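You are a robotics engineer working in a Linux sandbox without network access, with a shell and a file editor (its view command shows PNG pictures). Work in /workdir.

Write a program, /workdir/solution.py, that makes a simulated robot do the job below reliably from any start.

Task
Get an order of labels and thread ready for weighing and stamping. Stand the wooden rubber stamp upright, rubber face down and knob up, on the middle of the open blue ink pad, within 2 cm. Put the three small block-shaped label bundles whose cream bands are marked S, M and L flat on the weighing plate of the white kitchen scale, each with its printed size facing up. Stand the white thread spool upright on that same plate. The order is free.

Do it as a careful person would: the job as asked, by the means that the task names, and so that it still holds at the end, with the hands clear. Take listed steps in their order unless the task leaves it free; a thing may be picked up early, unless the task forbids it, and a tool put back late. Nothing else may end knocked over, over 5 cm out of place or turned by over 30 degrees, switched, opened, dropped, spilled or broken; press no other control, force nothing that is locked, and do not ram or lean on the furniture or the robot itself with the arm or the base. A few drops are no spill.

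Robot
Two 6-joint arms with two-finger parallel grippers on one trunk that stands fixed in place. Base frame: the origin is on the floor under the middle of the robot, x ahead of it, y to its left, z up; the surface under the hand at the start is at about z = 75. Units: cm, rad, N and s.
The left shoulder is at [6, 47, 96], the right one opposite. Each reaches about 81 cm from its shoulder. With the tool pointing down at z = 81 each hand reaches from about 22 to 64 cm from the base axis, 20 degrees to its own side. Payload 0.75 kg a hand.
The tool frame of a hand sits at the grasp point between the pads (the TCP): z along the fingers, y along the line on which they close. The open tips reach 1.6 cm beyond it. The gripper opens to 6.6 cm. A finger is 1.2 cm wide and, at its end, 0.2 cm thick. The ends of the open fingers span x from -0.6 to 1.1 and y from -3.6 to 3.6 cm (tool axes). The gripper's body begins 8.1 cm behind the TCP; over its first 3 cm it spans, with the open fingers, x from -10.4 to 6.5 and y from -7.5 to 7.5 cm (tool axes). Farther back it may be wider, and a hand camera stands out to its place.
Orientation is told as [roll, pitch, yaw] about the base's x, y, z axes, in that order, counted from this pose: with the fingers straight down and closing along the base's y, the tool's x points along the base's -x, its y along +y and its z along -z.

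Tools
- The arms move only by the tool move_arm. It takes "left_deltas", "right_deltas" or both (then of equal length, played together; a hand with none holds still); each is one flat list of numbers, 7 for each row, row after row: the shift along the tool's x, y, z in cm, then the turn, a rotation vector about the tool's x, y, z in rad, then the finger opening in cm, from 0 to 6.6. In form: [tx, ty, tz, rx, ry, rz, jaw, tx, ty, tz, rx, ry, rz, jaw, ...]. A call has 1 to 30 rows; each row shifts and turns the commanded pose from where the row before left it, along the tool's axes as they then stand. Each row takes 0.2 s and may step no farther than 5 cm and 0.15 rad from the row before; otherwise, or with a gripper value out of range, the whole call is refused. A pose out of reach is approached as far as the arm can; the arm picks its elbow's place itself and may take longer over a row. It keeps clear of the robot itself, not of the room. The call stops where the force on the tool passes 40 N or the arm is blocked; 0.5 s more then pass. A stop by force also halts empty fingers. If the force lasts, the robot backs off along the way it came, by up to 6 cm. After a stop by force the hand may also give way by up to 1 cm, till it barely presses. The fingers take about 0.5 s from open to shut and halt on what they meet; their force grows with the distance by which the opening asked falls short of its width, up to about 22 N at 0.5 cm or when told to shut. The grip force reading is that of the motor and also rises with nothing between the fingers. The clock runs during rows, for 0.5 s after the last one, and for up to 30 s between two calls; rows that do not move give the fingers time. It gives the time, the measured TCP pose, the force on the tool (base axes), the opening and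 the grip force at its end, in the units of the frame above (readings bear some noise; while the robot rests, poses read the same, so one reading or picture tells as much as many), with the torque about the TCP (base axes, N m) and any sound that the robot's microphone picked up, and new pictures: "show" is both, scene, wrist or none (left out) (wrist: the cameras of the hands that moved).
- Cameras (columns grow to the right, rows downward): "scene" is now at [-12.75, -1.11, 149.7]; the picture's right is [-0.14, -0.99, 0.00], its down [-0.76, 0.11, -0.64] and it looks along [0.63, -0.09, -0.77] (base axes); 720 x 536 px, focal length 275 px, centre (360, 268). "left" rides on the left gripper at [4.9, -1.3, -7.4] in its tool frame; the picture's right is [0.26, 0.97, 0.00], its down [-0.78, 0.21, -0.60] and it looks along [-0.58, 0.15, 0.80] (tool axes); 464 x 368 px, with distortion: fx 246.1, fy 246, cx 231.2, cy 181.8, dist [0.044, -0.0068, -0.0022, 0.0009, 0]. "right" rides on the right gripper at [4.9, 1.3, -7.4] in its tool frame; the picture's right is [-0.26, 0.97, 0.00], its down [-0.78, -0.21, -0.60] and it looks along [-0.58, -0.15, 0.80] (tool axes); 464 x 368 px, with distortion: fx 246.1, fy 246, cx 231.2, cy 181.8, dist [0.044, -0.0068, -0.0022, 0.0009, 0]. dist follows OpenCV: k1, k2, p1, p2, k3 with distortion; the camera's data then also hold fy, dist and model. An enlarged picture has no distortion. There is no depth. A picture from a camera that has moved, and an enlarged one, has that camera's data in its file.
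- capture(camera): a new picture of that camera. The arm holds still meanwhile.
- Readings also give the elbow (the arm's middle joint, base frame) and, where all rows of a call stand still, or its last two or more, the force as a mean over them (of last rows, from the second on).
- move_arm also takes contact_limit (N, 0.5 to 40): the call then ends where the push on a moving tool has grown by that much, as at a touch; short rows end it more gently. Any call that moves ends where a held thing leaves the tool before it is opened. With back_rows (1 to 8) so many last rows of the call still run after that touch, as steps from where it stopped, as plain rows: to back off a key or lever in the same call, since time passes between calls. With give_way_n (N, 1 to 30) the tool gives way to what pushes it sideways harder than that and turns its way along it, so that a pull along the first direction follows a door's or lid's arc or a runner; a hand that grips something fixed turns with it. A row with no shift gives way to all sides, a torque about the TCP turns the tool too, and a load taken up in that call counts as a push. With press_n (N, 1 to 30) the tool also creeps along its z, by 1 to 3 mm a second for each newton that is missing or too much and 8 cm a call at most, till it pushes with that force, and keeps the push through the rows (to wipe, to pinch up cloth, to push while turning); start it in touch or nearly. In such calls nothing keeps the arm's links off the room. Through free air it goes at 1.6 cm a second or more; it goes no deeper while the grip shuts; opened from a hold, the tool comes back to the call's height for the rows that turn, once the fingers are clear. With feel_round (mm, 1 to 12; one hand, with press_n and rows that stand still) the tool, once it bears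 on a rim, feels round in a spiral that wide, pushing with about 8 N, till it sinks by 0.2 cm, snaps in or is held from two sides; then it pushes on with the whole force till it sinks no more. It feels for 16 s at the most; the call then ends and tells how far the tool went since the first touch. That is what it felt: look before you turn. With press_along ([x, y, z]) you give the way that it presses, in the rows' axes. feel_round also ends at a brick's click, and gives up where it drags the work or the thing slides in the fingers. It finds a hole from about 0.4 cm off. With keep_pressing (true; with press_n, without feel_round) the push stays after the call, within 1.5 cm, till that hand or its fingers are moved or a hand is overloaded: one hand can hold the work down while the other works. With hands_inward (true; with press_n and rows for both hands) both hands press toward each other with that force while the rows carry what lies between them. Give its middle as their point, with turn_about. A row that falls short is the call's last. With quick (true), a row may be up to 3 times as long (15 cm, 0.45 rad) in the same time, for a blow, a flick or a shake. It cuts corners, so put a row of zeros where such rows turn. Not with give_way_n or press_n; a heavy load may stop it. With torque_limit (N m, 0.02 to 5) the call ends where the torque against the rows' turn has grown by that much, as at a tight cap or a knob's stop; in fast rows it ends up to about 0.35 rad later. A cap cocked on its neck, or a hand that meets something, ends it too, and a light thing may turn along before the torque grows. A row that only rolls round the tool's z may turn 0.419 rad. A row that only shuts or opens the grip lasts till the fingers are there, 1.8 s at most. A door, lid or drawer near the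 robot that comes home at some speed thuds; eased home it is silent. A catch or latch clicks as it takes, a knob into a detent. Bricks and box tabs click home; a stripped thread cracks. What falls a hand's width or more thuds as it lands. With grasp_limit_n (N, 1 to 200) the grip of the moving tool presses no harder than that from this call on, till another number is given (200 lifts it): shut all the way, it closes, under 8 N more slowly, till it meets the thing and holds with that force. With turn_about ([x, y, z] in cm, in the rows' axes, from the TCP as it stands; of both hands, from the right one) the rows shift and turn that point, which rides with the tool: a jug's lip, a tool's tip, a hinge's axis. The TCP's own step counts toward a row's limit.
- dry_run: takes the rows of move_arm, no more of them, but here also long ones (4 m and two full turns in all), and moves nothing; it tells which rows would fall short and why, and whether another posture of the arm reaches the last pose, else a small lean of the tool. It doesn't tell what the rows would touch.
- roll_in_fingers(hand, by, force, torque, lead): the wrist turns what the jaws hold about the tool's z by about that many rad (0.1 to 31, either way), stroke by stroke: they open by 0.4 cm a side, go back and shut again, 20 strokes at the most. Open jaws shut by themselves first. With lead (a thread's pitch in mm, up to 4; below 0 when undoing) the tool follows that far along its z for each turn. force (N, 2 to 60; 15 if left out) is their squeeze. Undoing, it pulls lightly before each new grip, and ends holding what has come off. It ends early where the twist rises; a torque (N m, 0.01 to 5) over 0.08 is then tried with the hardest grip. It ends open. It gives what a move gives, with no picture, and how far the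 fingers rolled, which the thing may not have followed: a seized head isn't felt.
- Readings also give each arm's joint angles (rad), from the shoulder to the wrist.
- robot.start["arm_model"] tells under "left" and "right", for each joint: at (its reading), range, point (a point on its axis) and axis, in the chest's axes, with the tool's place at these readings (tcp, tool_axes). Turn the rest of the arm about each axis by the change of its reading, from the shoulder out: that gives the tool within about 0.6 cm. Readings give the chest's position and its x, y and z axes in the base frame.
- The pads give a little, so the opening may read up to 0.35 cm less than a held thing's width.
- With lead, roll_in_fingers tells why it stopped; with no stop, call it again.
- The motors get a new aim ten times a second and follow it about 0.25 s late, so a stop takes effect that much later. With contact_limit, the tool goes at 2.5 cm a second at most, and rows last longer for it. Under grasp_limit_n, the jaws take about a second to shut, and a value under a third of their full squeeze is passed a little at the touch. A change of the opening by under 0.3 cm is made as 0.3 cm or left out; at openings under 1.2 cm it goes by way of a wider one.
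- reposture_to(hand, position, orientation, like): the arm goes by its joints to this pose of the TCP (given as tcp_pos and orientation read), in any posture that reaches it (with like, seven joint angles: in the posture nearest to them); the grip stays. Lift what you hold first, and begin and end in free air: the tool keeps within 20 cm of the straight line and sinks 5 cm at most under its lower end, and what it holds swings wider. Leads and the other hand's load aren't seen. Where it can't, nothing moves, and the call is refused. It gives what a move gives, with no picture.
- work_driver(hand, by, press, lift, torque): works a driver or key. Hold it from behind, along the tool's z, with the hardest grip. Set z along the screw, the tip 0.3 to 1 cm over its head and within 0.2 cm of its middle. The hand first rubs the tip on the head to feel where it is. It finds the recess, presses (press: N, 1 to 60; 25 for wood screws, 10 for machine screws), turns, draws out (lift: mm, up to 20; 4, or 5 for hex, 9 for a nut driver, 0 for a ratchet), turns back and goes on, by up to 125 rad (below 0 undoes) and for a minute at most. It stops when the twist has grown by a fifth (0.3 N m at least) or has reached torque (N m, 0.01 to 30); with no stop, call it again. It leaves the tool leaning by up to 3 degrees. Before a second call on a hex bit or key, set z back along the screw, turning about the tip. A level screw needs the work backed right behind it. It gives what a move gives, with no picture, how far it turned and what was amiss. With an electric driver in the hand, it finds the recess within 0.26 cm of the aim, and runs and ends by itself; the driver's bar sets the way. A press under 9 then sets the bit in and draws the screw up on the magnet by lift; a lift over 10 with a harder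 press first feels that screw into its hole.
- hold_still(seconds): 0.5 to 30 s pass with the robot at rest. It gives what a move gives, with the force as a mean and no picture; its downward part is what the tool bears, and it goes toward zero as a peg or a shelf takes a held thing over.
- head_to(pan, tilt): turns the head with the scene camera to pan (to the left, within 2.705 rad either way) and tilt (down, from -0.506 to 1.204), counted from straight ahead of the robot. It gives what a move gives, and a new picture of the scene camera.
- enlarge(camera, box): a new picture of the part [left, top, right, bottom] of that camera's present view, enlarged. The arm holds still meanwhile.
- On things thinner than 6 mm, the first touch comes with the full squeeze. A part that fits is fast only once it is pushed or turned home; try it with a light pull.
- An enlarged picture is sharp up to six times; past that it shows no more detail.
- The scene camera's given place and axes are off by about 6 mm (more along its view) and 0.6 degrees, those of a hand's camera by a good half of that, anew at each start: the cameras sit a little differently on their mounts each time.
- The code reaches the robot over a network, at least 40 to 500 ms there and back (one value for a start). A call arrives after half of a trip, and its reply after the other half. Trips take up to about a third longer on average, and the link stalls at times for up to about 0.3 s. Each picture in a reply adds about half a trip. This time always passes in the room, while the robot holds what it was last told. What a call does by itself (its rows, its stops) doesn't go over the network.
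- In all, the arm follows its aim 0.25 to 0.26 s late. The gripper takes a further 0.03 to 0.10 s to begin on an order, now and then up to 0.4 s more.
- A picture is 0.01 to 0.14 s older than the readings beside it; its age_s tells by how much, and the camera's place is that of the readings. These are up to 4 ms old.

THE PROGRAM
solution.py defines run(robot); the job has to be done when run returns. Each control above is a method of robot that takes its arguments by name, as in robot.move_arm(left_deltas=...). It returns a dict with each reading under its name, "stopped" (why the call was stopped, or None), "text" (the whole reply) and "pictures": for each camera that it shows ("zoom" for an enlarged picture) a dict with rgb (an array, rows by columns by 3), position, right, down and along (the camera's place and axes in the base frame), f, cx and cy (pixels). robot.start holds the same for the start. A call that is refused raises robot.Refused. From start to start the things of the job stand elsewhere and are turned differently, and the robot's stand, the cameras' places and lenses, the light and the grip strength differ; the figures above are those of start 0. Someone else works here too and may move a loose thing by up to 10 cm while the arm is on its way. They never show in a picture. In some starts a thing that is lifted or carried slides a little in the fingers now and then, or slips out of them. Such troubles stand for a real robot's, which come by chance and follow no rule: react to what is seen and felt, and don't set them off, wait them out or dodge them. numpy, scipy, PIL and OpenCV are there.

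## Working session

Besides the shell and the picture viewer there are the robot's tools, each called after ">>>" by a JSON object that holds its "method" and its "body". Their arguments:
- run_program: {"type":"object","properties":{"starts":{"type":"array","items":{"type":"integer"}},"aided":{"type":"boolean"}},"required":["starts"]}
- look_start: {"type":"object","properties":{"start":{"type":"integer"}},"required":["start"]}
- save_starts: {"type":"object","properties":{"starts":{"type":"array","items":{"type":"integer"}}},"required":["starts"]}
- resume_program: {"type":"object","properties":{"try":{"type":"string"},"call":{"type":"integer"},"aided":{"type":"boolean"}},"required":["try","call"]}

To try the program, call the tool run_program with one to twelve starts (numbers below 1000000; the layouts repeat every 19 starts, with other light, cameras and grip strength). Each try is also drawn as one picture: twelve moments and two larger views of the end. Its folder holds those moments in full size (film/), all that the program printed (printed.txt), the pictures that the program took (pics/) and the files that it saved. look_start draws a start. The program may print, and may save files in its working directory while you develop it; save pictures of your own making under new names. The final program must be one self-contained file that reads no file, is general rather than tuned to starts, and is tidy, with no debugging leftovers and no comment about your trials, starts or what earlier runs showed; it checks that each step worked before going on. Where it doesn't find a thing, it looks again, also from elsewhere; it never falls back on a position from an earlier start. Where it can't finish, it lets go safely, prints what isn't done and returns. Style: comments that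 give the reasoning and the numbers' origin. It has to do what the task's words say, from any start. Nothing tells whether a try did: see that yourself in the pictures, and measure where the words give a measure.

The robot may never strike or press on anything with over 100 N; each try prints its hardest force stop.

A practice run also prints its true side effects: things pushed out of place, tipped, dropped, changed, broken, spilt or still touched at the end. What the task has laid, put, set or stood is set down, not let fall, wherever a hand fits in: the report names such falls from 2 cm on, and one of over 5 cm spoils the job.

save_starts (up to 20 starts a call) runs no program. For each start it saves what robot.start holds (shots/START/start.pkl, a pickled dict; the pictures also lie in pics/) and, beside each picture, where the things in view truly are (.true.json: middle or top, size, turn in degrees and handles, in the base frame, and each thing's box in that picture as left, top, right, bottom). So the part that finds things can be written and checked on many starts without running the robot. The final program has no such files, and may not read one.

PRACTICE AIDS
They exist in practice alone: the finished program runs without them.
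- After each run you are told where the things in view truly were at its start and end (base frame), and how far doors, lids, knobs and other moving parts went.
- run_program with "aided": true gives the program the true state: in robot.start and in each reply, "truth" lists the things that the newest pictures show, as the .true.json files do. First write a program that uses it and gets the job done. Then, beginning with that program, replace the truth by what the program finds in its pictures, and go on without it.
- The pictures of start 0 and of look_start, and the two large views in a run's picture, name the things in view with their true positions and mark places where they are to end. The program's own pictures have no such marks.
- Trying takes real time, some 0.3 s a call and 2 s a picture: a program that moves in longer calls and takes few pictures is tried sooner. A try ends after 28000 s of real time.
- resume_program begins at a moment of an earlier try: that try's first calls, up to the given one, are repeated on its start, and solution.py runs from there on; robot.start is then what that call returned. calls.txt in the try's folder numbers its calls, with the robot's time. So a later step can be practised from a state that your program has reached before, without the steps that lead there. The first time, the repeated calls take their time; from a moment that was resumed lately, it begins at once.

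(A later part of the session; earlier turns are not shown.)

```bash
cd /workdir; cat work/src/10_base.py work/src/20_shapes.py work/src/30_view.py
```

```text
"""Stand the stamp on the ink pad; put bundles S, M and L and the spool on the scale.

The program goes round one loop: look at the table with the head camera, choose a
thing that is not yet where it belongs, move it, look again.  It ends when a look
shows everything in place.  So a thing that was shifted, has slipped or fell over
needs no special bookkeeping: the next look finds it as it lies.

Units are cm, rad and N.  A pose is a 4 x 4 matrix into the robot's base frame.
"""
import contextlib
import functools
import itertools
import math
from collections import namedtuple

import cv2
import numpy as np
from scipy.interpolate import PchipInterpolator
from scipy.spatial.transform import Rotation

TABLE = 75.0                       # height of the table top (robot's description)
DEG = math.pi / 180
X, Y, Z = np.eye(3)


class Trouble(Exception):
    """A step did not work; the arm withdraws and the table is looked at anew."""


# ---------------------------------------------------------------- poses

def pose_at(place=(0, 0, 0), axes=np.eye(3)):
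    pose = np.eye(4)
    pose[:3, :3], pose[:3, 3] = axes, place
    return pose


def turn(vector):
    """The matrix of a rotation vector."""
    return cv2.Rodrigues(np.asarray(vector, float))[0]


def turn_vector(axes):
    return Rotation.from_matrix(axes).as_rotvec()


def apply(pose, points):
    """Points of a pose's own frame in the base frame; pose may be a stack of poses."""
    if pose.ndim > 2:
        return np.asarray(points) @ pose[:, :3, :3].swapaxes(1, 2) + pose[:, None, :3, 3]
    return np.asarray(points) @ pose[:3, :3].T + pose[:3, 3]


def flipped(pose):
    """Turned over about its own x."""
    return pose @ np.diag([1.0, -1, -1, 1])


def inverse(pose):
    return pose_at(-pose[:3, :3].T @ pose[:3, 3], pose[:3, :3].T)


def shifted(pose, by):
    moved = pose.copy()
    moved[..., :3, 3] += by
    return moved


def turned(pose, vector):
    """Turned on the spot, about an axis of the base frame."""
    return pose_at(pose[:3, 3], turn(vector) @ pose[:3, :3])


def backed(pose, by):
    """A tool's pose, drawn back along its fingers."""
    return shifted(pose, -by * pose[..., :3, 2])


def unit(vectors):
    return vectors / (np.linalg.norm(vectors, axis=-1, keepdims=True) + 1e-9)


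def distance(a, b):
    """Between two poses, along the table."""
    return np.linalg.norm(a[..., :2, 3] - b[..., :2, 3], axis=-1)


def angle_between(a, b):
    return np.arccos(np.clip(((a[..., :3, :3] * b[..., :3, :3]).sum((-1, -2)) - 1) / 2, -1, 1))


def grid(xs, ys, zs):
    return np.array(list(itertools.product(xs, ys, zs)), float)


# ---------------------------------------------------------------- the things' shapes

# A way to take a thing: the fingers open to opening, their tips go depth past the point,
# and they shut on something between the two widths.
Grip = namedtuple("Grip", "point closing widths opening depth effort")


class Shape:
    """A solid of boxes and a turned part, with the edges that a camera sees of it.

    Its origin is the middle of its bounding box; z is up when it stands properly.
    """

    def __init__(self, size):
        self.size = np.array(size, float)
        self.radius = float(np.linalg.norm(self.size)) / 2
        self.boxes, self.profile = [], None
        self.lines = np.zeros((0, 6))          # creases and print: point, direction
        self.skin = np.zeros((0, 2, 6))        # curved surface: neighbouring (point, normal) pairs
        self.hull = np.zeros((0, 3))           # outermost points, to keep clear of other things
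        self.spacing = self.radius / 16        # of the edge points
        self.grips = []
        self.rests = []                        # (axes, period of yaw) of the ways it can lie
        self.paint = None                      # tells whether the colours in a view fit

    def add_line(self, corners, closed=False):
        corners = np.array(corners, float)
        if closed:
            corners = np.vstack([corners, corners[:1]])
        steps = np.diff(corners, axis=0)
        run = np.r_[0, np.cumsum(np.linalg.norm(steps, axis=1))]
        count = max(2, round(run[-1] / self.spacing))
        at = (np.arange(count) + 0.5) * run[-1] / count
        leg = np.searchsorted(run, at) - 1
        way = unit(steps[leg])
        self.lines = np.vstack([self.lines, np.c_[corners[leg] + way * (at - run[leg])[:, None], way]])

    def add_rectangle(self, middle, length, width):
        self.add_line(middle + np.array([[1, 1, 0], [-1, 1, 0], [-1, -1, 0], [1, -1, 0]])
                      * [length / 2, width / 2, 0], closed=True)

    def add_circle(self, middle, radius):
        self.add_line(middle + radius * compass(60), closed=True)

    def add_skin(self, strips):
        strips = np.array(strips)
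        pairs = np.stack([strips[:, :-1], strips[:, 1:]], axis=2)
        self.skin = np.vstack([self.skin, pairs.reshape(-1, 2, 6)])

    def add_box(self, middle, size, rounding=0.0, corner=0.0):
        """Sharp edges show as lines; rounded ones only where they bound the outline."""
        middle, half = np.array(middle, float), np.array(size) / 2
        self.boxes.append((middle, half - 0.3 * np.array([corner, corner, 0]) - 0.3 * rounding))
        self.hull = np.vstack([self.hull, middle + half * grid((-1, 0, 1), (-1, 1), (-1, 1))])
        for along, sv, sw in itertools.product(range(3), (-1, 1), (-1, 1)):
            u, v, w = np.roll(np.eye(3), -along, axis=0)
            edge = middle + (sv * v + sw * w) * (half - rounding)
            reach = half[along] - max(rounding, corner)
            if not rounding:
                self.add_line([edge - reach * u, edge + reach * u])
            elif reach > 0:
                arc = np.linspace(0, math.pi / 2, 4)
                normals = np.outer(np.cos(arc), sv * v) + np.outer(np.sin(arc), sw * w)
                self.add_skin([np.c_[edge + t * u + rounding * normals, normals]
                               for t in np.linspace(-reach, reach, 2 + round(2 * reach / self.spacing))])

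    def add_turned(self, heights, radii):
        """A body of revolution about z through these points of its profile."""
        curve = PchipInterpolator(heights, radii)
        z = np.linspace(heights[0], heights[-1], 200)
        self.profile = (z, curve(z))
        self.hull = np.vstack([self.hull] + [r * compass(8) + h * Z for h, r in zip(heights, radii)])
        run = np.r_[0, np.cumsum(np.hypot(np.diff(z), np.diff(curve(z))))]
        out = compass(40)[np.r_[:40, 0]]
        rings = np.array([np.c_[curve(height) * out + height * Z, unit(out - curve(height, 1) * Z)]
                          for height in np.interp(np.arange(0.1, run[-1], self.spacing), run, z)])
        self.add_skin(rings)
        self.add_skin(rings.swapaxes(0, 1))

    def add_grips(self, point, closings, width, opening, depth, waist=None, effort=0.0):
        """In a tight spot the fingers open less, to 0.6 cm a side: twice the error of the aim."""
        widths = (waist or width, width)
        for closing in closings:
            self.grips += [Grip(point, closing, widths, opening, depth, effort),
                           Grip(point, closing, widths, width + 1.2, depth, effort + 10)]

    def contains(self, points, skin=0.04):
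        inside = np.zeros(points.shape[:-1], bool)
        for middle, half in self.boxes:
            inside |= (np.abs(points - middle) < half - skin).all(-1)
        if self.profile is not None:
            radius = np.interp(points[..., 2], *self.profile, left=0, right=0)
            inside |= np.hypot(points[..., 0], points[..., 1]) < radius - skin
        return inside

    def edges(self, pose, eye):
        """Points and directions, in the base frame, of the edges seen from eye."""
        eye = apply(inverse(pose), eye)
        # A curved surface has its outline where it turns from facing the eye to facing away.
        facing = ((eye - self.skin[..., :3]) * self.skin[..., 3:]).sum(-1)
        turning = facing[:, 0] * facing[:, 1] < 0
        share = np.abs(facing[turning, ::-1]) / np.abs(facing[turning]).sum(1, keepdims=True)
        outline = (self.skin[turning] * share[..., None]).sum(1)
        outline[:, 3:] = unit(np.cross(outline[:, 3:], eye - outline[:, :3]))
        _, spread = np.unique(np.floor(outline[:, :3] / self.spacing) @ [1e4, 1e2, 1], return_index=True)
        edges = np.vstack([self.lines, outline[spread]])
        steps = 0.12 * 1.4 ** np.arange(13)                          # up to 7 cm toward the eye
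        rays = edges[:, None, :3] + unit(eye - edges[:, :3])[:, None] * steps[:, None]
        edges = edges[~self.contains(rays).any(1)]
        return apply(pose, edges[:, :3]), edges[:, 3:] @ pose[:3, :3].T

    def is_round(self, pose):
        """Whether it looks the same at every yaw."""
        return not self.boxes and abs(pose[2, 2]) > 0.97

    def resting(self, place, floor, axes):
        """Its pose when it lies at place, turned like this, on a surface of this height."""
        return pose_at([place[0], place[1], floor - (self.hull @ axes[2]).min()], axes)

    def poses(self, place, floor, rests, step):
        """Its poses at place for these ways of lying, in steps of yaw."""
        return [self.resting(place, floor, turn(yaw * DEG * Z) @ axes)
                for axes, period in rests for yaw in range(0, period, step)]


def compass(count):
    """Level unit vectors, evenly spread."""
    a = np.arange(count) * 2 * math.pi / count
    return np.c_[np.cos(a), np.sin(a), 0 * a]


# Exposure and colour cast vary, so the colour tests are loose: they only have to
# tell the things from clutter whose edges happen to fit.

def is_white(r, g, b):
    return min(r, g, b) > max(70, 0.6 * max(r, g, b))


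def is_blue(r, g, b):
    return b > 1.25 * max(r, g) + 5


def is_wooden(r, g, b):
    return r > 1.25 * b + 10 and r > g > max(b, 0.5 * r)


def bundle_paint(colour):
    band = colour(grid((-0.9, -0.6, 0.6, 0.9), (-0.7, 0, 0.7), (-0.3, 0.3)))
    ends = [colour(grid((x,), (-0.7, 0, 0.7), (-0.3, 0.3))) for x in (-2.1, 2.1)]
    return is_white(*band) and band.sum() > 1.5 * min(end.sum() for end in ends)


# All sizes below are the things' own, as measured on enlarged pictures of them.

def make_bundle():
    """x is its length; the size is printed on the z side of the band."""
    shape = Shape([4.8, 2.24, 1.36])
    shape.add_box([0, 0, 0], shape.size)
    for x in (-BAND / 2, BAND / 2):
        shape.add_line(np.array([[0, 1, 1], [0, -1, 1], [0, -1, -1], [0, 1, -1]]) * shape.size / 2
                       + x * X, closed=True)
    shape.add_grips(0 * Z, [X], width=4.8, opening=6.6, depth=0.35, effort=2.5)      # only 0.9 cm to spare a side
    shape.add_grips(0 * Z, [Y], width=2.24, opening=4.8, depth=0.35)
    shape.add_grips(0 * Z, [Z], width=1.36, opening=4.0, depth=0.35)
    shape.rests = [(np.eye(3), 180), (turn(90 * DEG * X), 180), (turn(90 * DEG * Y), 180)]
    shape.paint = bundle_paint
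    return shape


def make_spool():
    shape = Shape([2.8, 2.8, 4.3])
    shape.add_turned([-2.12, -1.75, -1.74, 1.74, 1.75, 2.12], [1.4, 1.4, 1.25, 1.25, 1.4, 1.4])
    for height in (-2.12, -1.75, 1.75, 2.12):                        # the flanges' edges
        shape.add_circle(height * Z, 1.39)
    shape.add_circle(2.15 * Z, 0.35)                                 # the hole in its top
    shape.add_grips(0 * Z, compass(24)[:12], width=2.8, opening=6.2, depth=0.9, waist=1.9)      # the thread gives
    shape.add_grips(0 * Z, [Z], width=4.3, opening=6.6, depth=0.4, effort=2.5)
    shape.rests = [(np.eye(3), 1), (turn(90 * DEG * X), 180)]
    # Its side may be in deep shade while an end is lit, or the other way round.
    shape.paint = lambda colour: any(is_white(*colour(grid((-0.7, 0.7), (-0.7, 0.7), heights)))
                                     for heights in ((-1.5, 0, 1.5), (-2.15,), (2.15,)))
    return shape


def make_stamp():
    shape = Shape([6.2, 3.2, 7.8])
    shape.add_box([0, 0, -2.92], [6.2, 3.2, 1.44], rounding=0.3)     # the block over the rubber
    shape.add_turned([-2.2, -0.7, 1.3, 2.2, 3.0, 3.5, 3.9], [0.97, 0.75, 1.4, 1.6, 1.4, 0.85, 0.0])
    shape.hull = np.vstack([shape.hull, grid((-2.9, 0, 2.9), (-1.4, 1.4), (-3.9,))])
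    shape.add_grips(2.2 * Z, compass(24)[:12], width=3.2, opening=6.6, depth=1.1)    # the knob
    # Toppled, it lies level, or with the knob (5 cm from the block) 1.5 cm up on the pad or the
    # scale; or, over its short side, with the knob 1.5 cm down.
    shape.rests = [(np.eye(3), 180)] + [(turn(tilt * DEG), 360) for tilt in (90 * X, 74 * X, 108 * Y)]
    shape.paint = lambda colour: is_wooden(*colour(np.vstack([grid((-0.7, 0.7), (-0.7, 0.7), (1.5, 2.7)),
                                                              grid((-2, 2), (0,), (-2.8,))])))
    return shape


def make_pad():
    shape = Shape([11.0, 7.2, 1.15])
    shape.add_box([0, 0, -0.1], [11.0, 7.2, 0.95], rounding=0.2)
    shape.add_rectangle(0.55 * Z, *FELT)
    shape.rests = [(np.eye(3), 180)]
    shape.paint = lambda colour: is_blue(*colour(grid((-4.3, -3.5, 0, 3.5, 4.3), (-2.5, 0, 2.5), (0.5,))))
    return shape


def make_scale():
    """x points from the display to the back."""
    shape = Shape([22.0, 17.0, 1.8])
    shape.add_box([0, 0, 0.65], [22.0, 17.0, 0.5], rounding=0.24, corner=2.2)
    shape.add_rectangle([-8.5, 0, 0.9], 2.4, 6.0)                    # the display
    shape.add_circle([-8.6, -5.5, 1.1], 0.88)                        # the tare button
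    shape.hull = np.vstack([shape.hull, -0.9 * Z])                   # its foot is hidden under the top
    shape.rests = [(np.eye(3), 360)]
    shape.paint = lambda colour: is_white(*colour(grid((-6, -2, 2, 6, 10), (-7, -3, 3, 7), (0.9,))))
    return shape


BAND = 2.56                        # length of a bundle's cream band
FELT = (9.8, 6.0)                  # the inked area of the pad
PLATE_MIDDLE = np.array([1.8, 0, 0.9])     # the weighing area on the scale, behind the display
PLATE_HALF = np.array([7.0, 7.3])
BUNDLE, SPOOL, STAMP, PAD, SCALE = make_bundle(), make_spool(), make_stamp(), make_pad(), make_scale()

# ---------------------------------------------------------------- fitting shapes to pictures

SURE = 0.5                             # true fits agree by 0.6 to 0.9, false ones seldom by 0.5
ON_FLOOR = [1, 1, 0, 0, 0, 0.2]        # a fit's freedom when the thing lies on a surface of known height
AFLOAT = [2, 2, 2, 0, 0, 0.2]          # and when its distance from the camera is in doubt


def edge_tensor(rgb):
    """Per pixel, the colour gradient's products xx, xy, yy.

    The root of the brightness makes edges in the dark count like those in the light.
    """
    image = cv2.GaussianBlur(np.sqrt(rgb.astype(np.float32) / 255), (0, 0), 0.8)
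    gx = cv2.Sobel(image, cv2.CV_32F, 1, 0, scale=1 / 8)
    gy = cv2.Sobel(image, cv2.CV_32F, 0, 1, scale=1 / 8)
    return np.dstack([(gx * gx).mean(2), (gx * gy).mean(2), (gy * gy).mean(2)])


def edge_strength(tensor, nx, ny):
    """How much steeper the picture is along the normal (nx, ny) than across it."""
    along = tensor[..., 0] * nx * nx + 2 * tensor[..., 1] * nx * ny + tensor[..., 2] * ny * ny
    across = tensor[..., 0] + tensor[..., 2] - along
    return np.maximum(np.sqrt(np.abs(along)) - 2 * np.sqrt(np.abs(across)), 0)


def saturated(strength):
    """0 to 1, so that faint and glaring edges count alike; 0.008 is twice the cameras' grain."""
    return strength ** 2 / (strength ** 2 + 0.008 ** 2)


def sample(image, pixels):
    grid = pixels.astype(np.float32).reshape(-1, pixels.shape[-2], 2)
    values = cv2.remap(image, grid[..., 0], grid[..., 1], cv2.INTER_LINEAR)
    return values.reshape(pixels.shape[:-1] + image.shape[2:])


class View:
    """A picture without distortion, and where it was taken from."""

    def __init__(self, picture):
        self.rgb = np.ascontiguousarray(picture["rgb"], np.uint8)
        self.f = float(picture["f"])
        self.centre = np.array([picture["cx"], picture["cy"]]) - 0.5
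        self.clear = np.ones(self.rgb.shape[:2], np.uint8)       # 1 where nothing is known to hide things
        if "dist" in picture:
            lens = np.array([[self.f, 0, self.centre[0]], [0, self.f, self.centre[1]], [0, 0, 1]])
            self.rgb, self.clear = (cv2.undistort(image, lens, np.array(picture["dist"], float))
                                    for image in (self.rgb, self.clear))
        self.clear = cv2.erode(self.clear, np.ones((7, 7)), borderValue=0)
        axes = np.array([picture["right"], picture["down"], picture["along"]]).T
        self.pose = pose_at(picture["position"], Rotation.from_matrix(axes).as_matrix())
        self.tensor = edge_tensor(self.rgb)
        self.burnt = cv2.erode(np.uint8(self.rgb.min(2) > 245), np.ones((5, 5)))

    @property
    def eye(self):
        return self.pose[:3, 3]

    def local(self, points):
        return (np.asarray(points) - self.eye) @ self.pose[:3, :3]

    def project(self, points):
        local = self.local(points)
        return local[..., :2] / np.maximum(local[..., 2:], 0.1) * self.f + self.centre

    def at_height(self, pixel, z):
        ray = self.pose[:3, :3] @ np.r_[(np.asarray(pixel) - self.centre) / self.f, 1]
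        return self.eye + ray * (z - self.eye[2]) / min(ray[2], -1e-3)

    def pixels_per_cm(self, point):
        return self.f / max(self.local(point)[2], 1.0)

    def frames(self, point):
        return self.local(point)[2] > 5 and (np.abs(self.project(point) - self.centre) < self.rgb.shape[1::-1]
                                             * np.array(0.55)).all()

    def shows(self, points):
        return sample(self.clear, self.project(np.atleast_2d(points))) > 0

    def hide(self, points, grow=2):
        """Mark the convex outline of these points as blocked."""
        hull = cv2.convexHull(np.clip(self.project(points), -5000, 5000).astype(np.int32))
        cv2.fillConvexPoly(self.clear, hull, 0)
        cv2.polylines(self.clear, [hull], True, 0, 2 * grow)

    def paint_fits(self, shape, pose):
        def colour(points):
            points = apply(pose, points)
            seen = self.shows(points)
            return np.median(sample(self.rgb, self.project(points))[seen if seen.any() else ~seen], axis=0)
        return shape.paint(colour)

    def is_plain(self, place, radius):
        """Whether a round patch of the table is all of one colour, so that nothing lies there."""
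        points = place + np.vstack([r * compass(24) for r in np.arange(0.5, radius, 0.5)])
        colours = np.sqrt(sample(self.rgb, self.project(points)) / 255)
        return self.shows(points).all() and np.abs(colours - np.median(colours, axis=0)).max() < 0.2

    def outline(self, parts):
        """The edges of (shape, pose) parts that are in view: points, pixels, pixel normals."""
        points, ways = map(np.vstack, zip(*(shape.edges(pose, self.eye) for shape, pose in parts)))
        pixels = self.project(points)
        along = unit(self.project(points + 0.05 * ways) - pixels)
        return points, pixels, np.c_[-along[:, 1], along[:, 0]]

    def match(self, parts, reach):
        """Seek each edge point up to reach pixels along its normal.

        Returns the points in view, their normals, offsets to the edge and its clearness.
        """
        points, pixels, normals = self.outline(parts)
        seen = sample(self.clear, pixels) > 0 if len(points) else np.zeros(0, bool)
        points, pixels, normals = points[seen], pixels[seen], normals[seen]
        if not len(points):
            return points, normals, np.zeros(0), np.zeros(0)
        steps = np.arange(-reach - 1, reach + 2)
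        probes = pixels[:, None] + normals[:, None] * steps[:, None]
        strength = edge_strength(sample(self.tensor, probes), normals[:, :1], normals[:, 1:])
        before, here, after = strength[:, :-2], strength[:, 1:-1], strength[:, 2:]
        peaks = here * (here >= before) * (here > after) * sample(self.clear, probes[:, 1:-1])
        merit = (saturated(peaks) + 4 * peaks) * np.exp(-0.7 * (steps[1:-1] / reach) ** 2)
        best = np.arange(len(points)), merit.argmax(1)
        bend = np.minimum(before[best] + after[best] - 2 * here[best], -1e-6)
        offsets = steps[1:-1][best[1]] + np.clip((before[best] - after[best]) / (2 * bend), -0.5, 0.5)
        return points, normals, offsets, saturated(peaks[best])

    def refine(self, parts, pivot, freedom, reaches, start=np.zeros(6)):
        """The rigid motion that lays the parts' edges on the picture's (Gauss-Newton).

        freedom: how far the parts may plausibly be off in x, y, z and about x, y, z at pivot.
        """
        def motion():
            return pose_at(pivot + state[:3], turn(state[3:])) @ pose_at(-pivot)

        state = np.array(start, float)
        stiffness = np.diag(1 / np.maximum(freedom, 1e-4) ** 2)
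        for reach in reaches:
            points, normals, offsets, clearness = self.match([(s, motion() @ p) for s, p in parts], reach)
            if len(points) < 8:
                break
            local = self.local(points)
            slant = -(normals * local[:, :2]).sum(1) / local[:, 2]
            pull = (np.c_[normals, slant] * self.f / local[:, 2:]) @ self.pose[:3, :3].T
            rows = np.c_[pull, np.cross(points - pivot - state[:3], pull)]
            step = np.zeros(6)
            for _ in range(3):
                # Neighbouring points share their errors, so each counts as 2 pixels off.
                weights = clearness / (1 + ((offsets - rows @ step) / (0.35 * reach)) ** 2) ** 2 / 4
                step = np.linalg.solve(rows.T * weights @ rows + stiffness,
                                       rows.T * weights @ offsets - stiffness @ state)
            state += step
        return motion()

    def agreement(self, shape, pose):
        """The share of the shape's edges, of those that could show, that the picture has too."""
        points, _, offsets, clearness = self.match([(shape, pose)], 2)
        if not len(points):
            return 0.0
        # Where the picture is burnt out, the white spool's edges are lost against the white scale.
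        showing = len(points) - (shape is SPOOL) * np.count_nonzero(sample(self.burnt, self.project(points)))
        in_all = len(shape.edges(pose, self.eye)[0])
        return float((clearness * np.exp(-(offsets / 2) ** 2)).sum() / max(showing, 0.5 * in_all))

    def candidates(self, shape, poses, window, keep):
        """Slide each pose up to window cm over the picture; return the keep best results.

        The picture is shrunk till the shape's radius is 24 pixels: there 10 degrees of
        turn move its corners by no more than the 2 pixels to which edges are widened.
        """
        middle = poses[0][:3, 3]
        shrink = min(24 / (shape.radius * self.pixels_per_cm(middle)), 1.0)
        play = max(2, round(window * self.pixels_per_cm(middle) * shrink))
        half = play + 48
        corner = self.project(middle) - half / shrink
        warp = np.c_[np.eye(2), -corner] * shrink
        smooth = cv2.GaussianBlur(self.rgb, (0, 0), 0.4 / shrink)
        tensor = edge_tensor(cv2.warpAffine(smooth, warp, (2 * half, 2 * half), borderMode=cv2.BORDER_REPLICATE))
        blocked = cv2.warpAffine(self.clear, warp, (2 * half, 2 * half)) == 0
        maps = []
        for a in np.arange(12) * math.pi / 12:
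            response = saturated(edge_strength(tensor, math.cos(a), math.sin(a)) / 1.5)
            response[blocked] = 0.25                                  # neither for nor against
            maps.append(cv2.GaussianBlur(cv2.dilate(response, np.ones((2, 2))), (0, 0), 0.9))
        found = []
        for pose in poses:
            _, pixels, normals = self.outline([(shape, pose)])
            cells = np.clip(np.rint((pixels - corner) * shrink + 0.5).astype(int), play, 2 * half - play - 1)
            bins = np.rint(np.arctan2(normals[:, 1], normals[:, 0]) * 12 / math.pi).astype(int) % 12
            total = sum(maps[b][v - play:v + play + 1, u - play:u + play + 1]
                        for (u, v), b in zip(cells[::2], bins[::2])) / len(cells[::2])
            for _ in range(2):
                _, merit, _, (u, v) = cv2.minMaxLoc(total)
                place = self.at_height(self.project(pose[:3, 3]) + (np.array([u, v]) - play) / shrink, pose[2, 3])
                found.append((merit, pose_at(place, pose[:3, :3])))
                cv2.circle(total, (u, v), 12, 0, -1)
        return [pose for _, pose in sorted(found, key=lambda item: -item[0])[:keep]]

    def fit(self, shape, pose, freedom):
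        """The best pose near this one; it may be off by a twelfth of the shape's radius."""
        first = max(6, round(shape.radius * self.pixels_per_cm(pose[:3, 3]) / 12))
        reaches = (first, first, first, first * 2 // 3, 4, 3, 2, 2)
        return self.refine([(shape, pose)], pose[:3, 3], freedom, reaches) @ pose

    def locate(self, shape, pose, window, freedom):
        """(agreement, pose) of the best fit within window cm and 20 degrees; of equals, the nearest."""
        poses = [turned(pose, yaw * DEG * Z) for yaw in ((0,) if shape.is_round(pose) else (0, -7, 7, -14, 14))]
        fits = [self.fit(shape, start, freedom) for start in [pose, *self.candidates(shape, poses, window, 4)]]
        return max(((self.agreement(shape, fit), fit) for fit in fits),
                   key=lambda item: item[0] - 0.03 * distance(item[1], pose))
```

```bash
cd /workdir; cat work/src/40_arm.py work/src/50_find.py
```

```text
# ---------------------------------------------------------------- cameras and arms

DOWN = np.diag([-1.0, 1.0, -1.0])          # the tool's axes at orientation [0, 0, 0]
UPPER_ARM, FOREARM, WRIST = 30.6, 30.0, 20.0       # lengths, from robot.start["arm_model"]
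TIP = 1.6                                  # the fingertips lie this far beyond the TCP
PAD_X = 0.36                               # and their middle this far along the tool's x
WIDEST = 6.6
GAZE = unit(np.array([-0.58, 0, 0.8]))     # a hand camera looks this way, through the TCP
SQUEEZE = 16.0                             # N: far more than these light things need, yet harmless


@functools.lru_cache
def finger_points(gap, side, length):
    """The corners of one tapering finger, every cm up from its tip (tool frame)."""
    return np.array([[x, side * (gap / 2 + y), TIP - h] for h in range(length + 1)
                     for x in (-0.15 - 0.2 * h, 0.85 + 0.36 * h) for y in (0, 0.25 + 0.36 * h)])


@functools.lru_cache
def hand_points(gap):
    """The fingers, the camera, and the underside and flanks of the gripper's body (robot's description)."""
    return np.vstack([finger_points(gap, -1, 7), finger_points(gap, 1, 7), grid((4, 5.8), (-2.2, 0, 2.2), (-6.4,)),
                      grid(np.linspace(-10.4, 6.5, 9), np.linspace(-7.5, 7.5, 8), (-8.1,)),
                      grid((-10.4, 6.5), (-7.5, 0, 7.5), (-11, -14))])


def finger_outline(gap):
    """The edges of the fingers that stand against the background in the hand's camera."""
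    shape = Shape([4, 4, 4])
    for side in (-1, 1):
        for line in ([[-0.12, 0, 0], [-0.93, 0, -4.5]], [[0.83, 0.2, 0], [1.44, 1.0, -2.5]],
                     [[-0.12, 0, 0], [0.83, 0, 0]]):
            shape.add_line((np.array(line) + [0, gap / 2, TIP]) * [1, side, 1])
    return shape


def enlarged(robot, camera, whole, points):
    """The picture of the part of the whole view that holds these points; sharp up to six times."""
    size = np.array(whole.rgb.shape[1::-1], float)
    pixels = whole.project(points)
    half = size / 2 * np.clip((np.ptp(pixels, axis=0) / size).max(), 1 / 6, 1)
    middle = np.clip((pixels.min(0) + pixels.max(0)) / 2, half, size - half)
    box = [int(round(edge)) for edge in (*(middle - half), *(middle + half))]
    return robot.enlarge(camera=camera, box=box)["pictures"]["zoom"]


class Head:
    def __init__(self, robot):
        self.robot = robot
        self.whole = View(robot.head_to(pan=0.0, tilt=0.95)["pictures"]["scene"])     # at the table's middle
        self.shift = np.zeros(3)
        self.calibrated = False

    def close_up(self, points):
        view = View(enlarged(self.robot, "scene", self.whole, points))
        view.pose = shifted(view.pose, self.shift)
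        return view

    def calibrate(self, scale):
        """The camera's place is up to 3 cm off along its view; the scale's apparent size tells how far."""
        view = self.close_up(scale[:3, 3] + SCALE.radius * compass(8))
        self.shift = scale[:3, 3] - view.fit(SCALE, scale, AFLOAT)[:3, 3]
        self.calibrated = True


class Arm:
    """One arm.  Its pose is the hand's true one, in the frame in which the head sees the table.

    The joints' friction lets the hand stop up to 2 cm short of a command.  So each
    move is sent as the step from where the hand is to where it should be: this never
    overshoots, and repeating it takes up what is left.
    """

    def __init__(self, robot, name):
        self.robot, self.name = robot, name
        self.shoulder = np.add(robot.start["chest position"], robot.start["arm_model"][name]["point"][1])
        # Corrections of the readings, found with the hand's camera.
        self.offset, self.tilt, self.mount = np.zeros(3), np.eye(3), np.zeros(3)
        self.usual_offset = None           # known once the arm is calibrated
        self.jaw = WIDEST
        self.whole = None
        self.read(robot.start)

    def read(self, reply):
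        axes = Rotation.from_euler("xyz", reply[self.name + "_orientation"]).as_matrix() @ DOWN
        self.reading = pose_at(reply[self.name + "_tcp_pos"], axes)
        self.gap, self.elbow = reply[self.name + "_finger_gap"], np.array(reply[self.name + "_elbow"])
        self.upward_force = reply[self.name + "_contact_force"][2]

    @property
    def pose(self):
        return pose_at(self.reading[:3, 3] + self.offset, self.tilt @ self.reading[:3, :3])

    @property
    def rest(self):
        """Beside the table's working area, where the arm hides none of it from the head."""
        return pose_at(self.shoulder + [22, 0, 4], DOWN)

    def hide_in(self, view):
        """Mark what the arm may hide: the fingers, the gripper's body, and links 8 cm thick."""
        cube = grid(*[(-4, 4)] * 3)
        joints = [self.shoulder, self.elbow, backed(self.pose, WRIST)[:3, 3], backed(self.pose, 12)[:3, 3]]
        for a, b in zip(joints, joints[1:]):
            view.hide(np.vstack([a + cube, b + cube]))
        for points in (np.vstack([finger_points(self.gap, side, 9) for side in (-1, 1)]),
                       grid((-2.5, 3.5), (-7.5, 7.5), (-8.1, -12)), grid((-10.4, 6.5), (-2.5, 2.5), (-7, -13))):
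            view.hide(apply(self.pose, points))

    def holds(self, widths):
        """The pads give, so the gap reads about 0.3 cm under the width."""
        return widths[0] - 0.4 < self.gap + 0.3 < widths[1] + 0.4

    @property
    def is_empty(self):
        """Of shut fingers; the thinnest thing is 1.36 cm."""
        return self.gap < 0.6

    def bearing(self, place):
        return math.atan2(place[1] - self.shoulder[1], place[0] - self.shoulder[0])

    def strain(self, poses):
        """Per pose: 0 for an easy posture, more toward the arm's limits, infinite beyond them."""
        axes = self.tilt.T @ poses[:, :3, :3]
        wrist = poses[:, :3, 3] - self.offset - WRIST * axes[..., 2] - self.shoulder
        span = np.linalg.norm(wrist, axis=1)
        outward = unit(wrist * [1, 1, 0])
        slope = (np.arcsin(wrist[:, 2] / span)
                 - np.arccos(np.clip((FOREARM ** 2 + span ** 2 - UPPER_ARM ** 2) / (2 * FOREARM * span), -1, 1)))
        forearm = outward * np.cos(slope)[:, None] + np.outer(np.sin(slope), Z)
        across = np.cross(Z, outward)
        along = np.einsum("ki,kij->kj", forearm, axes)
        pitch = np.arccos(np.clip(along[:, 2], -1, 1))
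        forearm_roll = np.arctan2((across * axes[..., 2]).sum(1), (np.cross(across, forearm) * axes[..., 2]).sum(1))
        hand_roll = np.arctan2(along[:, 1], -along[:, 0])
        # Near full stretch (60.6) friction reads as a force that stops the arm.  The wrist
        # bends by 2.2 rad at most, and near 0 the forearm would have to whip round.
        possible = ((20 < span) & (span < 57) & (0.3 < pitch) & (pitch < 2.08)
                    & (np.abs(forearm_roll) < 1.5) & (np.abs(hand_roll) < 2.6))
        effort = ((np.maximum(span - 49, 0) / 4) ** 2 + (np.maximum(0.7 - pitch, 0) / 0.2) ** 2
                  + (forearm_roll / 0.9) ** 2 + (hand_roll / 1.8) ** 4)
        return np.where(possible, effort, np.inf)

    def between(self, start, end, count):
        """count + 1 poses along the straight line.

        The turn is spread evenly as seen from the shoulder, so that the wrist does not
        take the way round through its stop.
        """
        first, last = (turn(-self.bearing(pose[:3, 3]) * Z) @ pose[:3, :3] for pose in (start, end))
        vector = turn_vector(first.T @ last)
        return np.array([pose_at(place, turn(self.bearing(place) * Z) @ first @ turn(vector * share))
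                         for place, share in zip(np.linspace(start[:3, 3], end[:3, 3], count + 1),
                                                 np.linspace(0, 1, count + 1))])

    def send(self, rows, **options):
        try:
            reply = self.robot.move_arm(**{self.name + "_deltas": [float(v) for v in np.ravel(rows)]}, **options)
        except self.robot.Refused as refusal:
            raise Trouble(f"a move of the {self.name} arm was refused: {refusal}") from refusal
        self.read(reply)
        if reply["stopped"]:
            raise Trouble(f"the {self.name} arm stopped: {reply['stopped']}")
        return reply

    def stay(self, rows, **options):
        return self.send([[0, 0, 0, 0, 0, 0, self.jaw]] * rows, **options)

    def go(self, pose, pace=4.0):
        """One straight move, at pace cm a row (0.2 s) and 0.12 rad a row at most."""
        target = pose_at(pose[:3, 3] - self.offset, self.tilt.T @ pose[:3, :3])
        count = max(1, math.ceil(np.linalg.norm(target[:3, 3] - self.reading[:3, 3]) / pace))
        while True:
            poses = self.between(self.reading, target, count)
            if angle_between(poses[:-1], poses[1:]).max() < min(0.12, 0.07 * pace):
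                break
            count += 1
        steps = [inverse(a) @ b for a, b in zip(poses, poses[1:])]
        rows = [[*step[:3, 3], *turn_vector(step[:3, :3]), self.jaw] for step in steps]
        for first in range(0, count, 30):
            self.send(rows[first:first + 30])

    def is_at(self, pose, within, degrees):
        return np.linalg.norm((self.pose - pose)[:3, 3]) < within and angle_between(self.pose, pose) < degrees * DEG

    def settle(self, pose, pace, within):
        """Go to the pose and make up for the lag."""
        for _ in range(7):
            self.go(pose, pace)
            if self.is_at(pose, within, 2.5):
                return
        if not self.is_at(pose, within + 0.4, 5):
            raise Trouble(f"the {self.name} arm does not get where it should")

    def reach_down(self, pose):
        """The last way down.  A finger that meets something is not pushed on, but relieved."""
        for _ in range(4):
            self.go(pose, pace=1.0)
            if self.upward_force > 12:                 # friction alone reads up to 10 N upward
                self.go(shifted(self.pose, 0.8 * Z))   # the soft joints press with about 10 N a cm
                break
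            if self.is_at(pose, 0.3, 3):
                break
        if not self.is_at(pose, 0.8, 5):
            raise Trouble(f"the {self.name} hand does not get down round the thing")

    def wind_up(self, angle=0.04):
        """Prepare to rise after a descent.

        Friction holds the shoulder for the first 0.05 rad, while the elbow would already
        swing the hand 1.5 cm inward.  So the shoulder gets most of that ahead.
        """
        axis = turn(self.bearing(self.pose[:3, 3]) * Z) @ Y
        self.go(pose_at(self.shoulder, turn(-angle * axis)) @ pose_at(-self.shoulder) @ self.pose, pace=3.0)

    def touch_down(self, lowest):
        """Sink till what the hand holds bears on something, or the TCP is as low as this.

        A press of 2 N is too light to slide the fingers.  It creeps 0.4 cm a second, so the
        first 6 s are enough to get past the friction; after that, standing still means touch.
        """
        for rows in (30, *[8] * 20):
            before = self.pose[2, 3]
            self.stay(rows, press_n=2, press_along=[float(v) for v in -self.reading[2, :3]])
            if rows < 30 and before - self.pose[2, 3] < 0.08 or self.pose[2, 3] < lowest:
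                break
        self.wind_up(0.02)                 # eases the press, or the fingertips would sink as they open

    def set_jaw(self, opening):
        self.jaw = opening
        self.stay(2, grasp_limit_n=SQUEEZE)

    def corrected(self, picture):
        """The view of a picture of this hand's camera, from where it truly is, less the fingers."""
        view = View(picture)
        view.pose = self.pose @ pose_at(self.mount) @ inverse(self.reading) @ view.pose
        for side in (-1, 1):
            view.hide(apply(self.pose, finger_points(self.gap, side, 7)), grow=4)
        return view

    def snapshot(self):
        """A row at rest gives a picture with the readings that belong to it."""
        return self.stay(1, show="wrist")["pictures"][self.name]

    def look(self):
        self.whole = self.corrected(self.snapshot())
        return self.whole

    def close_up(self, points):
        return self.corrected(enlarged(self.robot, self.name, self.whole, points))

    def calibrate_mount(self, picture):
        """The camera sits up to 1 cm off its given place; the fingers in its picture tell how."""
        view, fingers = View(picture), finger_outline(self.gap)
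        fits = [view.refine([(fingers, pose)], pose[:3, 3], [0.5, 0.5, 0.5, 0, 0, 0], (12, 8, 5, 3, 2, 2)) @ pose
                for pose in (self.reading @ pose_at(shift) for shift in grid(*[(-0.5, 0, 0.5)] * 3))]
        best = max(fits, key=lambda pose: view.agreement(fingers, pose))
        if view.agreement(fingers, best) > SURE:
            self.mount = -(inverse(self.reading) @ best)[:3, 3]

    def calibrate(self, mark, things, doubt):
        """Correct the readings, whose place is in doubt by so many cm, by the known things in view.

        Returns False if the biggest of them, mark, is not seen near its place.
        """
        picture = self.snapshot()
        self.calibrate_mount(picture)
        view = self.corrected(picture)
        parts = [(thing.shape, thing.pose) for thing in things if view.frames(thing.pose[:3, 3])]
        # The picture may be off by 10 degrees, 45 pixels, and an edge is sought within 16: so try many starts.
        steps = np.linspace(-0.14, 0.14, 5)
        motions = [view.refine(parts, self.pose[:3, 3], [doubt, doubt, 0.4, 0.06, 0.06, 0.06],
                               (16, 12, 9, 6, 4, 3, 2, 2), np.r_[0, 0, 0, start])
                   for start in grid(steps, steps, (-0.07, 0, 0.07))]
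        motion = max(motions, key=lambda motion: sum(shape.radius * view.agreement(shape, motion @ pose)
                                                     for shape, pose in parts))
        true = inverse(motion) @ self.pose             # things appear moved one way, so the hand is off the other
        if view.agreement(mark.shape, motion @ mark.pose) < SURE or distance(true, self.pose) > 3 * doubt:
            return False
        self.offset = self.usual_offset = true[:3, 3] - self.reading[:3, 3]
        self.tilt = true[:3, :3] @ self.reading[:3, :3].T
        return True

    def align(self, known, seen):
        """A thing known at one pose is seen at another; returns where it is.

        The head's map and the hand's readings differ by up to 1 cm from place to place.
        What is more than that, the thing has moved.
        """
        wanted = self.offset + known[:3, 3] - seen[:3, 3]
        before, self.offset = self.offset, np.clip(wanted, self.usual_offset - 1, self.usual_offset + 1)
        return shifted(seen, self.offset - before)


# ---------------------------------------------------------------- finding the things

AREA = np.array([[18.0, -54.0], [66.0, 52.0]])     # the part of the table that the hands reach

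# Middle lines of the printed letters on the band, in cm.
LETTERS = {"S": [(0.28, 0.62), (0.2, 0.79), (-0.03, 0.84), (-0.27, 0.78), (-0.33, 0.58), (-0.18, 0.42), (0.13, 0.28),
                 (0.29, 0.1), (0.22, -0.11), (-0.03, -0.17), (-0.28, -0.1), (-0.37, 0.1)],
           "M": [(-0.41, -0.17), (-0.41, 0.85), (0, -0.1), (0.41, 0.85), (0.41, -0.17)],
           "L": [(-0.23, 0.85), (-0.23, -0.14), (0.33, -0.14)]}


def letter_pattern(stroke):
    """The band's middle, 1.9 x 1.9 cm at 20 pixels a cm.  Its blank sides rule out XL and the like."""
    def pixels(points):
        return np.rint((np.array(points) + 0.95) * 80).astype(np.int32)
    image = np.full((152, 152), 255, np.uint8)
    cv2.polylines(image, [pixels(stroke)], False, 0, 16)
    cv2.rectangle(image, *map(tuple, pixels([(-0.66, -0.8), (0.66, -0.45)]).tolist()), 170, -1)    # "50 pcs"
    return cv2.GaussianBlur(cv2.resize(image, (38, 38), interpolation=cv2.INTER_AREA), (0, 0), 1.2)


PATTERNS = {letter: letter_pattern(stroke) for letter, stroke in LETTERS.items()}


def near_face(view, shape, pose):
    """(pose with z toward the camera, the middle 2.2 x 2.2 cm of that face in grey at 20 pixels a cm)."""
    if pose[:3, 2] @ (view.eye - pose[:3, 3]) < 0:
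        pose = flipped(pose)
    steps = (np.arange(44) - 21.5) / 20
    pixels = view.project(apply(pose, grid(steps, steps, (shape.size[2] / 2,)))).reshape(44, 44, 2).swapaxes(0, 1)
    return pose, cv2.GaussianBlur(cv2.cvtColor(sample(view.rgb, pixels), cv2.COLOR_RGB2GRAY), (0, 0), 0.8)


def read_band(view, pose):
    """(letter, pose with z on the printed side); the letter is None if no print is seen."""
    pose, grey = near_face(view, BUNDLE, pose)
    likeness = {letter: max(cv2.matchTemplate(np.ascontiguousarray(image), pattern, cv2.TM_CCOEFF_NORMED).max()
                            for image in (grey, grey[::-1, ::-1]))
                for letter, pattern in PATTERNS.items()}
    second, best = sorted(likeness, key=likeness.get)[-2:]
    if likeness[best] > max(0.62, likeness[second] + 0.08):
        return best, pose
    return None, flipped(pose)


def read_ends(view, pose):
    """A lying spool's pose with z toward its top, which alone has a hole; unchanged if no end shows."""
    near, grey = near_face(view, SPOOL, pose)
    end = apply(near, SPOOL.size[2] / 2 * Z)
    if abs(pose[2, 2]) > 0.5 or unit(view.eye - end) @ near[:3, 2] < 0.25 or not view.shows(end).all():
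        return pose
    grey = cv2.blur(np.float32(grey), (7, 7))
    filled = cv2.morphologyEx(grey, cv2.MORPH_CLOSE, np.ones((17, 17)))
    # The hole is at least 0.11 darker than what is round it; shading makes 0.05 at most.
    return near if ((filled - grey) / (filled + 1))[16:28, 16:28].max() > 0.08 else flipped(near)


class Thing:
    def __init__(self, name, shape, letter=None):
        self.name, self.shape, self.letter = name, shape, letter
        self.pose = None           # as last seen, or as a hand left it
        self.seen = False          # a close look has shown it at that pose
        self.failed = []           # grasps that came to nothing

    @property
    def floor(self):
        return apply(self.pose, self.shape.hull)[:, 2].min()

    @property
    def top(self):
        return apply(self.pose, self.shape.hull)[:, 2].max()

    @property
    def upright(self):
        return (abs(self.pose[2, 2]) if self.shape is SPOOL else self.pose[2, 2]) > 0.97

    def is_still_in(self, view):
        pose = view.fit(self.shape, self.pose, ON_FLOOR)
        return (view.agreement(self.shape, pose) > 0.8 * SURE and distance(pose, self.pose) < 0.5
                and angle_between(pose, self.pose) < 8 * DEG and view.paint_fits(self.shape, pose))

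    def covers(self, place):
        return (np.abs(apply(inverse(self.pose), place)) < self.shape.size / 2).all()


class Table:
    """What is known of the things on the table."""

    def __init__(self):
        self.scale, self.pad = Thing("the scale", SCALE), Thing("the ink pad", PAD)
        self.stamp, self.spool = Thing("the stamp", STAMP), Thing("the spool", SPOOL)
        self.bundles = [Thing("bundle " + letter, BUNDLE, letter) for letter in LETTERS]
        self.things = [self.scale, self.pad, self.stamp, self.spool, *self.bundles]
        self.unread = []           # poses of bundles that show no letter

    def seated(self, view, shape, pose):
        """The pose, slid along the line of sight onto the scale, the pad or the table."""
        pixel, height = view.project(pose[:3, 3]), shape.resting((0, 0), 0, pose[:3, :3])[2, 3]
        for support in (self.scale, self.pad):
            if support.seen and shape.grips:
                place = view.at_height(pixel, support.top + height)
                if support.covers([*place[:2], support.pose[2, 3]]):
                    return pose_at(place, pose[:3, :3])
        return pose_at(view.at_height(pixel, TABLE + height), pose[:3, :3])

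    def doubt(self, shape, pose):
        """Things are shifted or roll by 10 cm or so: far from where one went missing, a fit is likelier clutter."""
        return min((0 if thing.pose is None else min(0.005 * distance(pose, thing.pose), 0.15)
                    for thing in self.missing(shape)), default=0)

    def fits(self, view, shape, place, window, keep):
        """(agreement less doubt, pose) of the shape, lying any way within window cm of place."""
        found = []
        floor = place[2] - shape.size[2] / 2
        for pose in view.candidates(shape, shape.poses(place, floor, shape.rests, 10), window, keep):
            if view.paint_fits(shape, pose):
                pose = view.fit(shape, self.seated(view, shape, pose), AFLOAT if shape is SCALE else ON_FLOOR)
                found.append((view.agreement(shape, pose) - self.doubt(shape, pose), self.seated(view, shape, pose)))
        return found

    def is_taken(self, pose):
        return any(thing.seen and thing.covers(pose[:3, 3]) for thing in self.things)

    def inspect(self, camera, shape, guess, expected=False):
        """Take a close look near this pose; if it shows a missing thing of this shape, note it."""
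        view = camera.close_up(guess[:3, 3] + (shape.radius + 2) * compass(8))
        found = self.fits(view, shape, guess[:3, 3], 6 if expected else 3, 16)
        if expected:
            # A thing that is just where it was left needs less proof: white on white shows few edges.
            agreement, pose = view.locate(shape, guess, 1.5, ON_FLOOR)
            if distance(pose, guess) < 1.5 and view.paint_fits(shape, pose):
                found.append((agreement + 0.15, self.seated(view, shape, pose)))
        if shape is BUNDLE:                # a letter is better proof than edges, which are dark on dark
            found = [(agreement + 0.25 * bool(read_band(view, pose)[0]), pose) for agreement, pose in found]
        agreement, pose = max((fit for fit in found if not self.is_taken(fit[1])), key=lambda fit: fit[0],
                              default=(0, None))
        if agreement < SURE:
            return
        letter = None
        if shape is SPOOL:
            pose = read_ends(view, pose)
        if shape is BUNDLE:
            letter, pose = read_band(view, pose)
            self.unread = [other for other in self.unread if distance(other, pose) > 2]
            if letter is None:
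                self.unread.append(pose)
        for thing in self.things:
            if thing.shape is shape and thing.letter == letter and not thing.seen:
                thing.pose, thing.seen = pose, True

    def check(self, camera, view):
        """Find the things that lie where they are expected."""
        self.unread = []
        for thing in self.things:
            thing.seen = thing.seen and thing.is_still_in(view)
        for thing in self.things:
            if not thing.seen and thing.pose is not None:
                self.inspect(camera, thing.shape, thing.pose, expected=True)

    def missing(self, shape=None):
        return [thing for thing in self.things if not thing.seen and shape in (None, thing.shape)]

    def search(self, camera, view, shapes=(SCALE, PAD, STAMP, SPOOL, BUNDLE)):
        """Seek the missing things all over the view, in tiles within which the perspective is much the same."""
        for shape in shapes:
            if not self.missing(shape):
                continue
            half = max(3.5, 0.08 * (view.eye[2] - TABLE), 0.7 * shape.radius)
            tiles = grid(*(np.arange(low + half, high + half, 2 * half) for low, high in AREA.T),
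                         (TABLE + shape.size[2] / 2,))
            found = [fit for tile in tiles if view.frames(tile) for fit in self.fits(view, shape, tile, 1.3 * half, 4)]
            tried = []
            for agreement, pose in sorted(found, key=lambda fit: -fit[0]):
                if agreement < 0.7 * SURE or not self.missing(shape) or len(tried) == 6:
                    break
                in_area = (AREA[0] - 2 < pose[:2, 3]).all() and (pose[:2, 3] < AREA[1] + 2).all()
                if in_area and not self.is_taken(pose) and all(distance(pose, other) > 2 for other in tried):
                    tried.append(pose)
                    self.inspect(camera, shape, pose)

    def adopt_unread(self):
        """A bundle that shows no letter from any side is the missing one that was nearest, print down."""
        for thing in self.missing(BUNDLE):
            if self.unread:
                self.unread.sort(key=lambda pose: 0 if thing.pose is None else -distance(pose, thing.pose))
                thing.pose, thing.seen = self.unread.pop(), True
```

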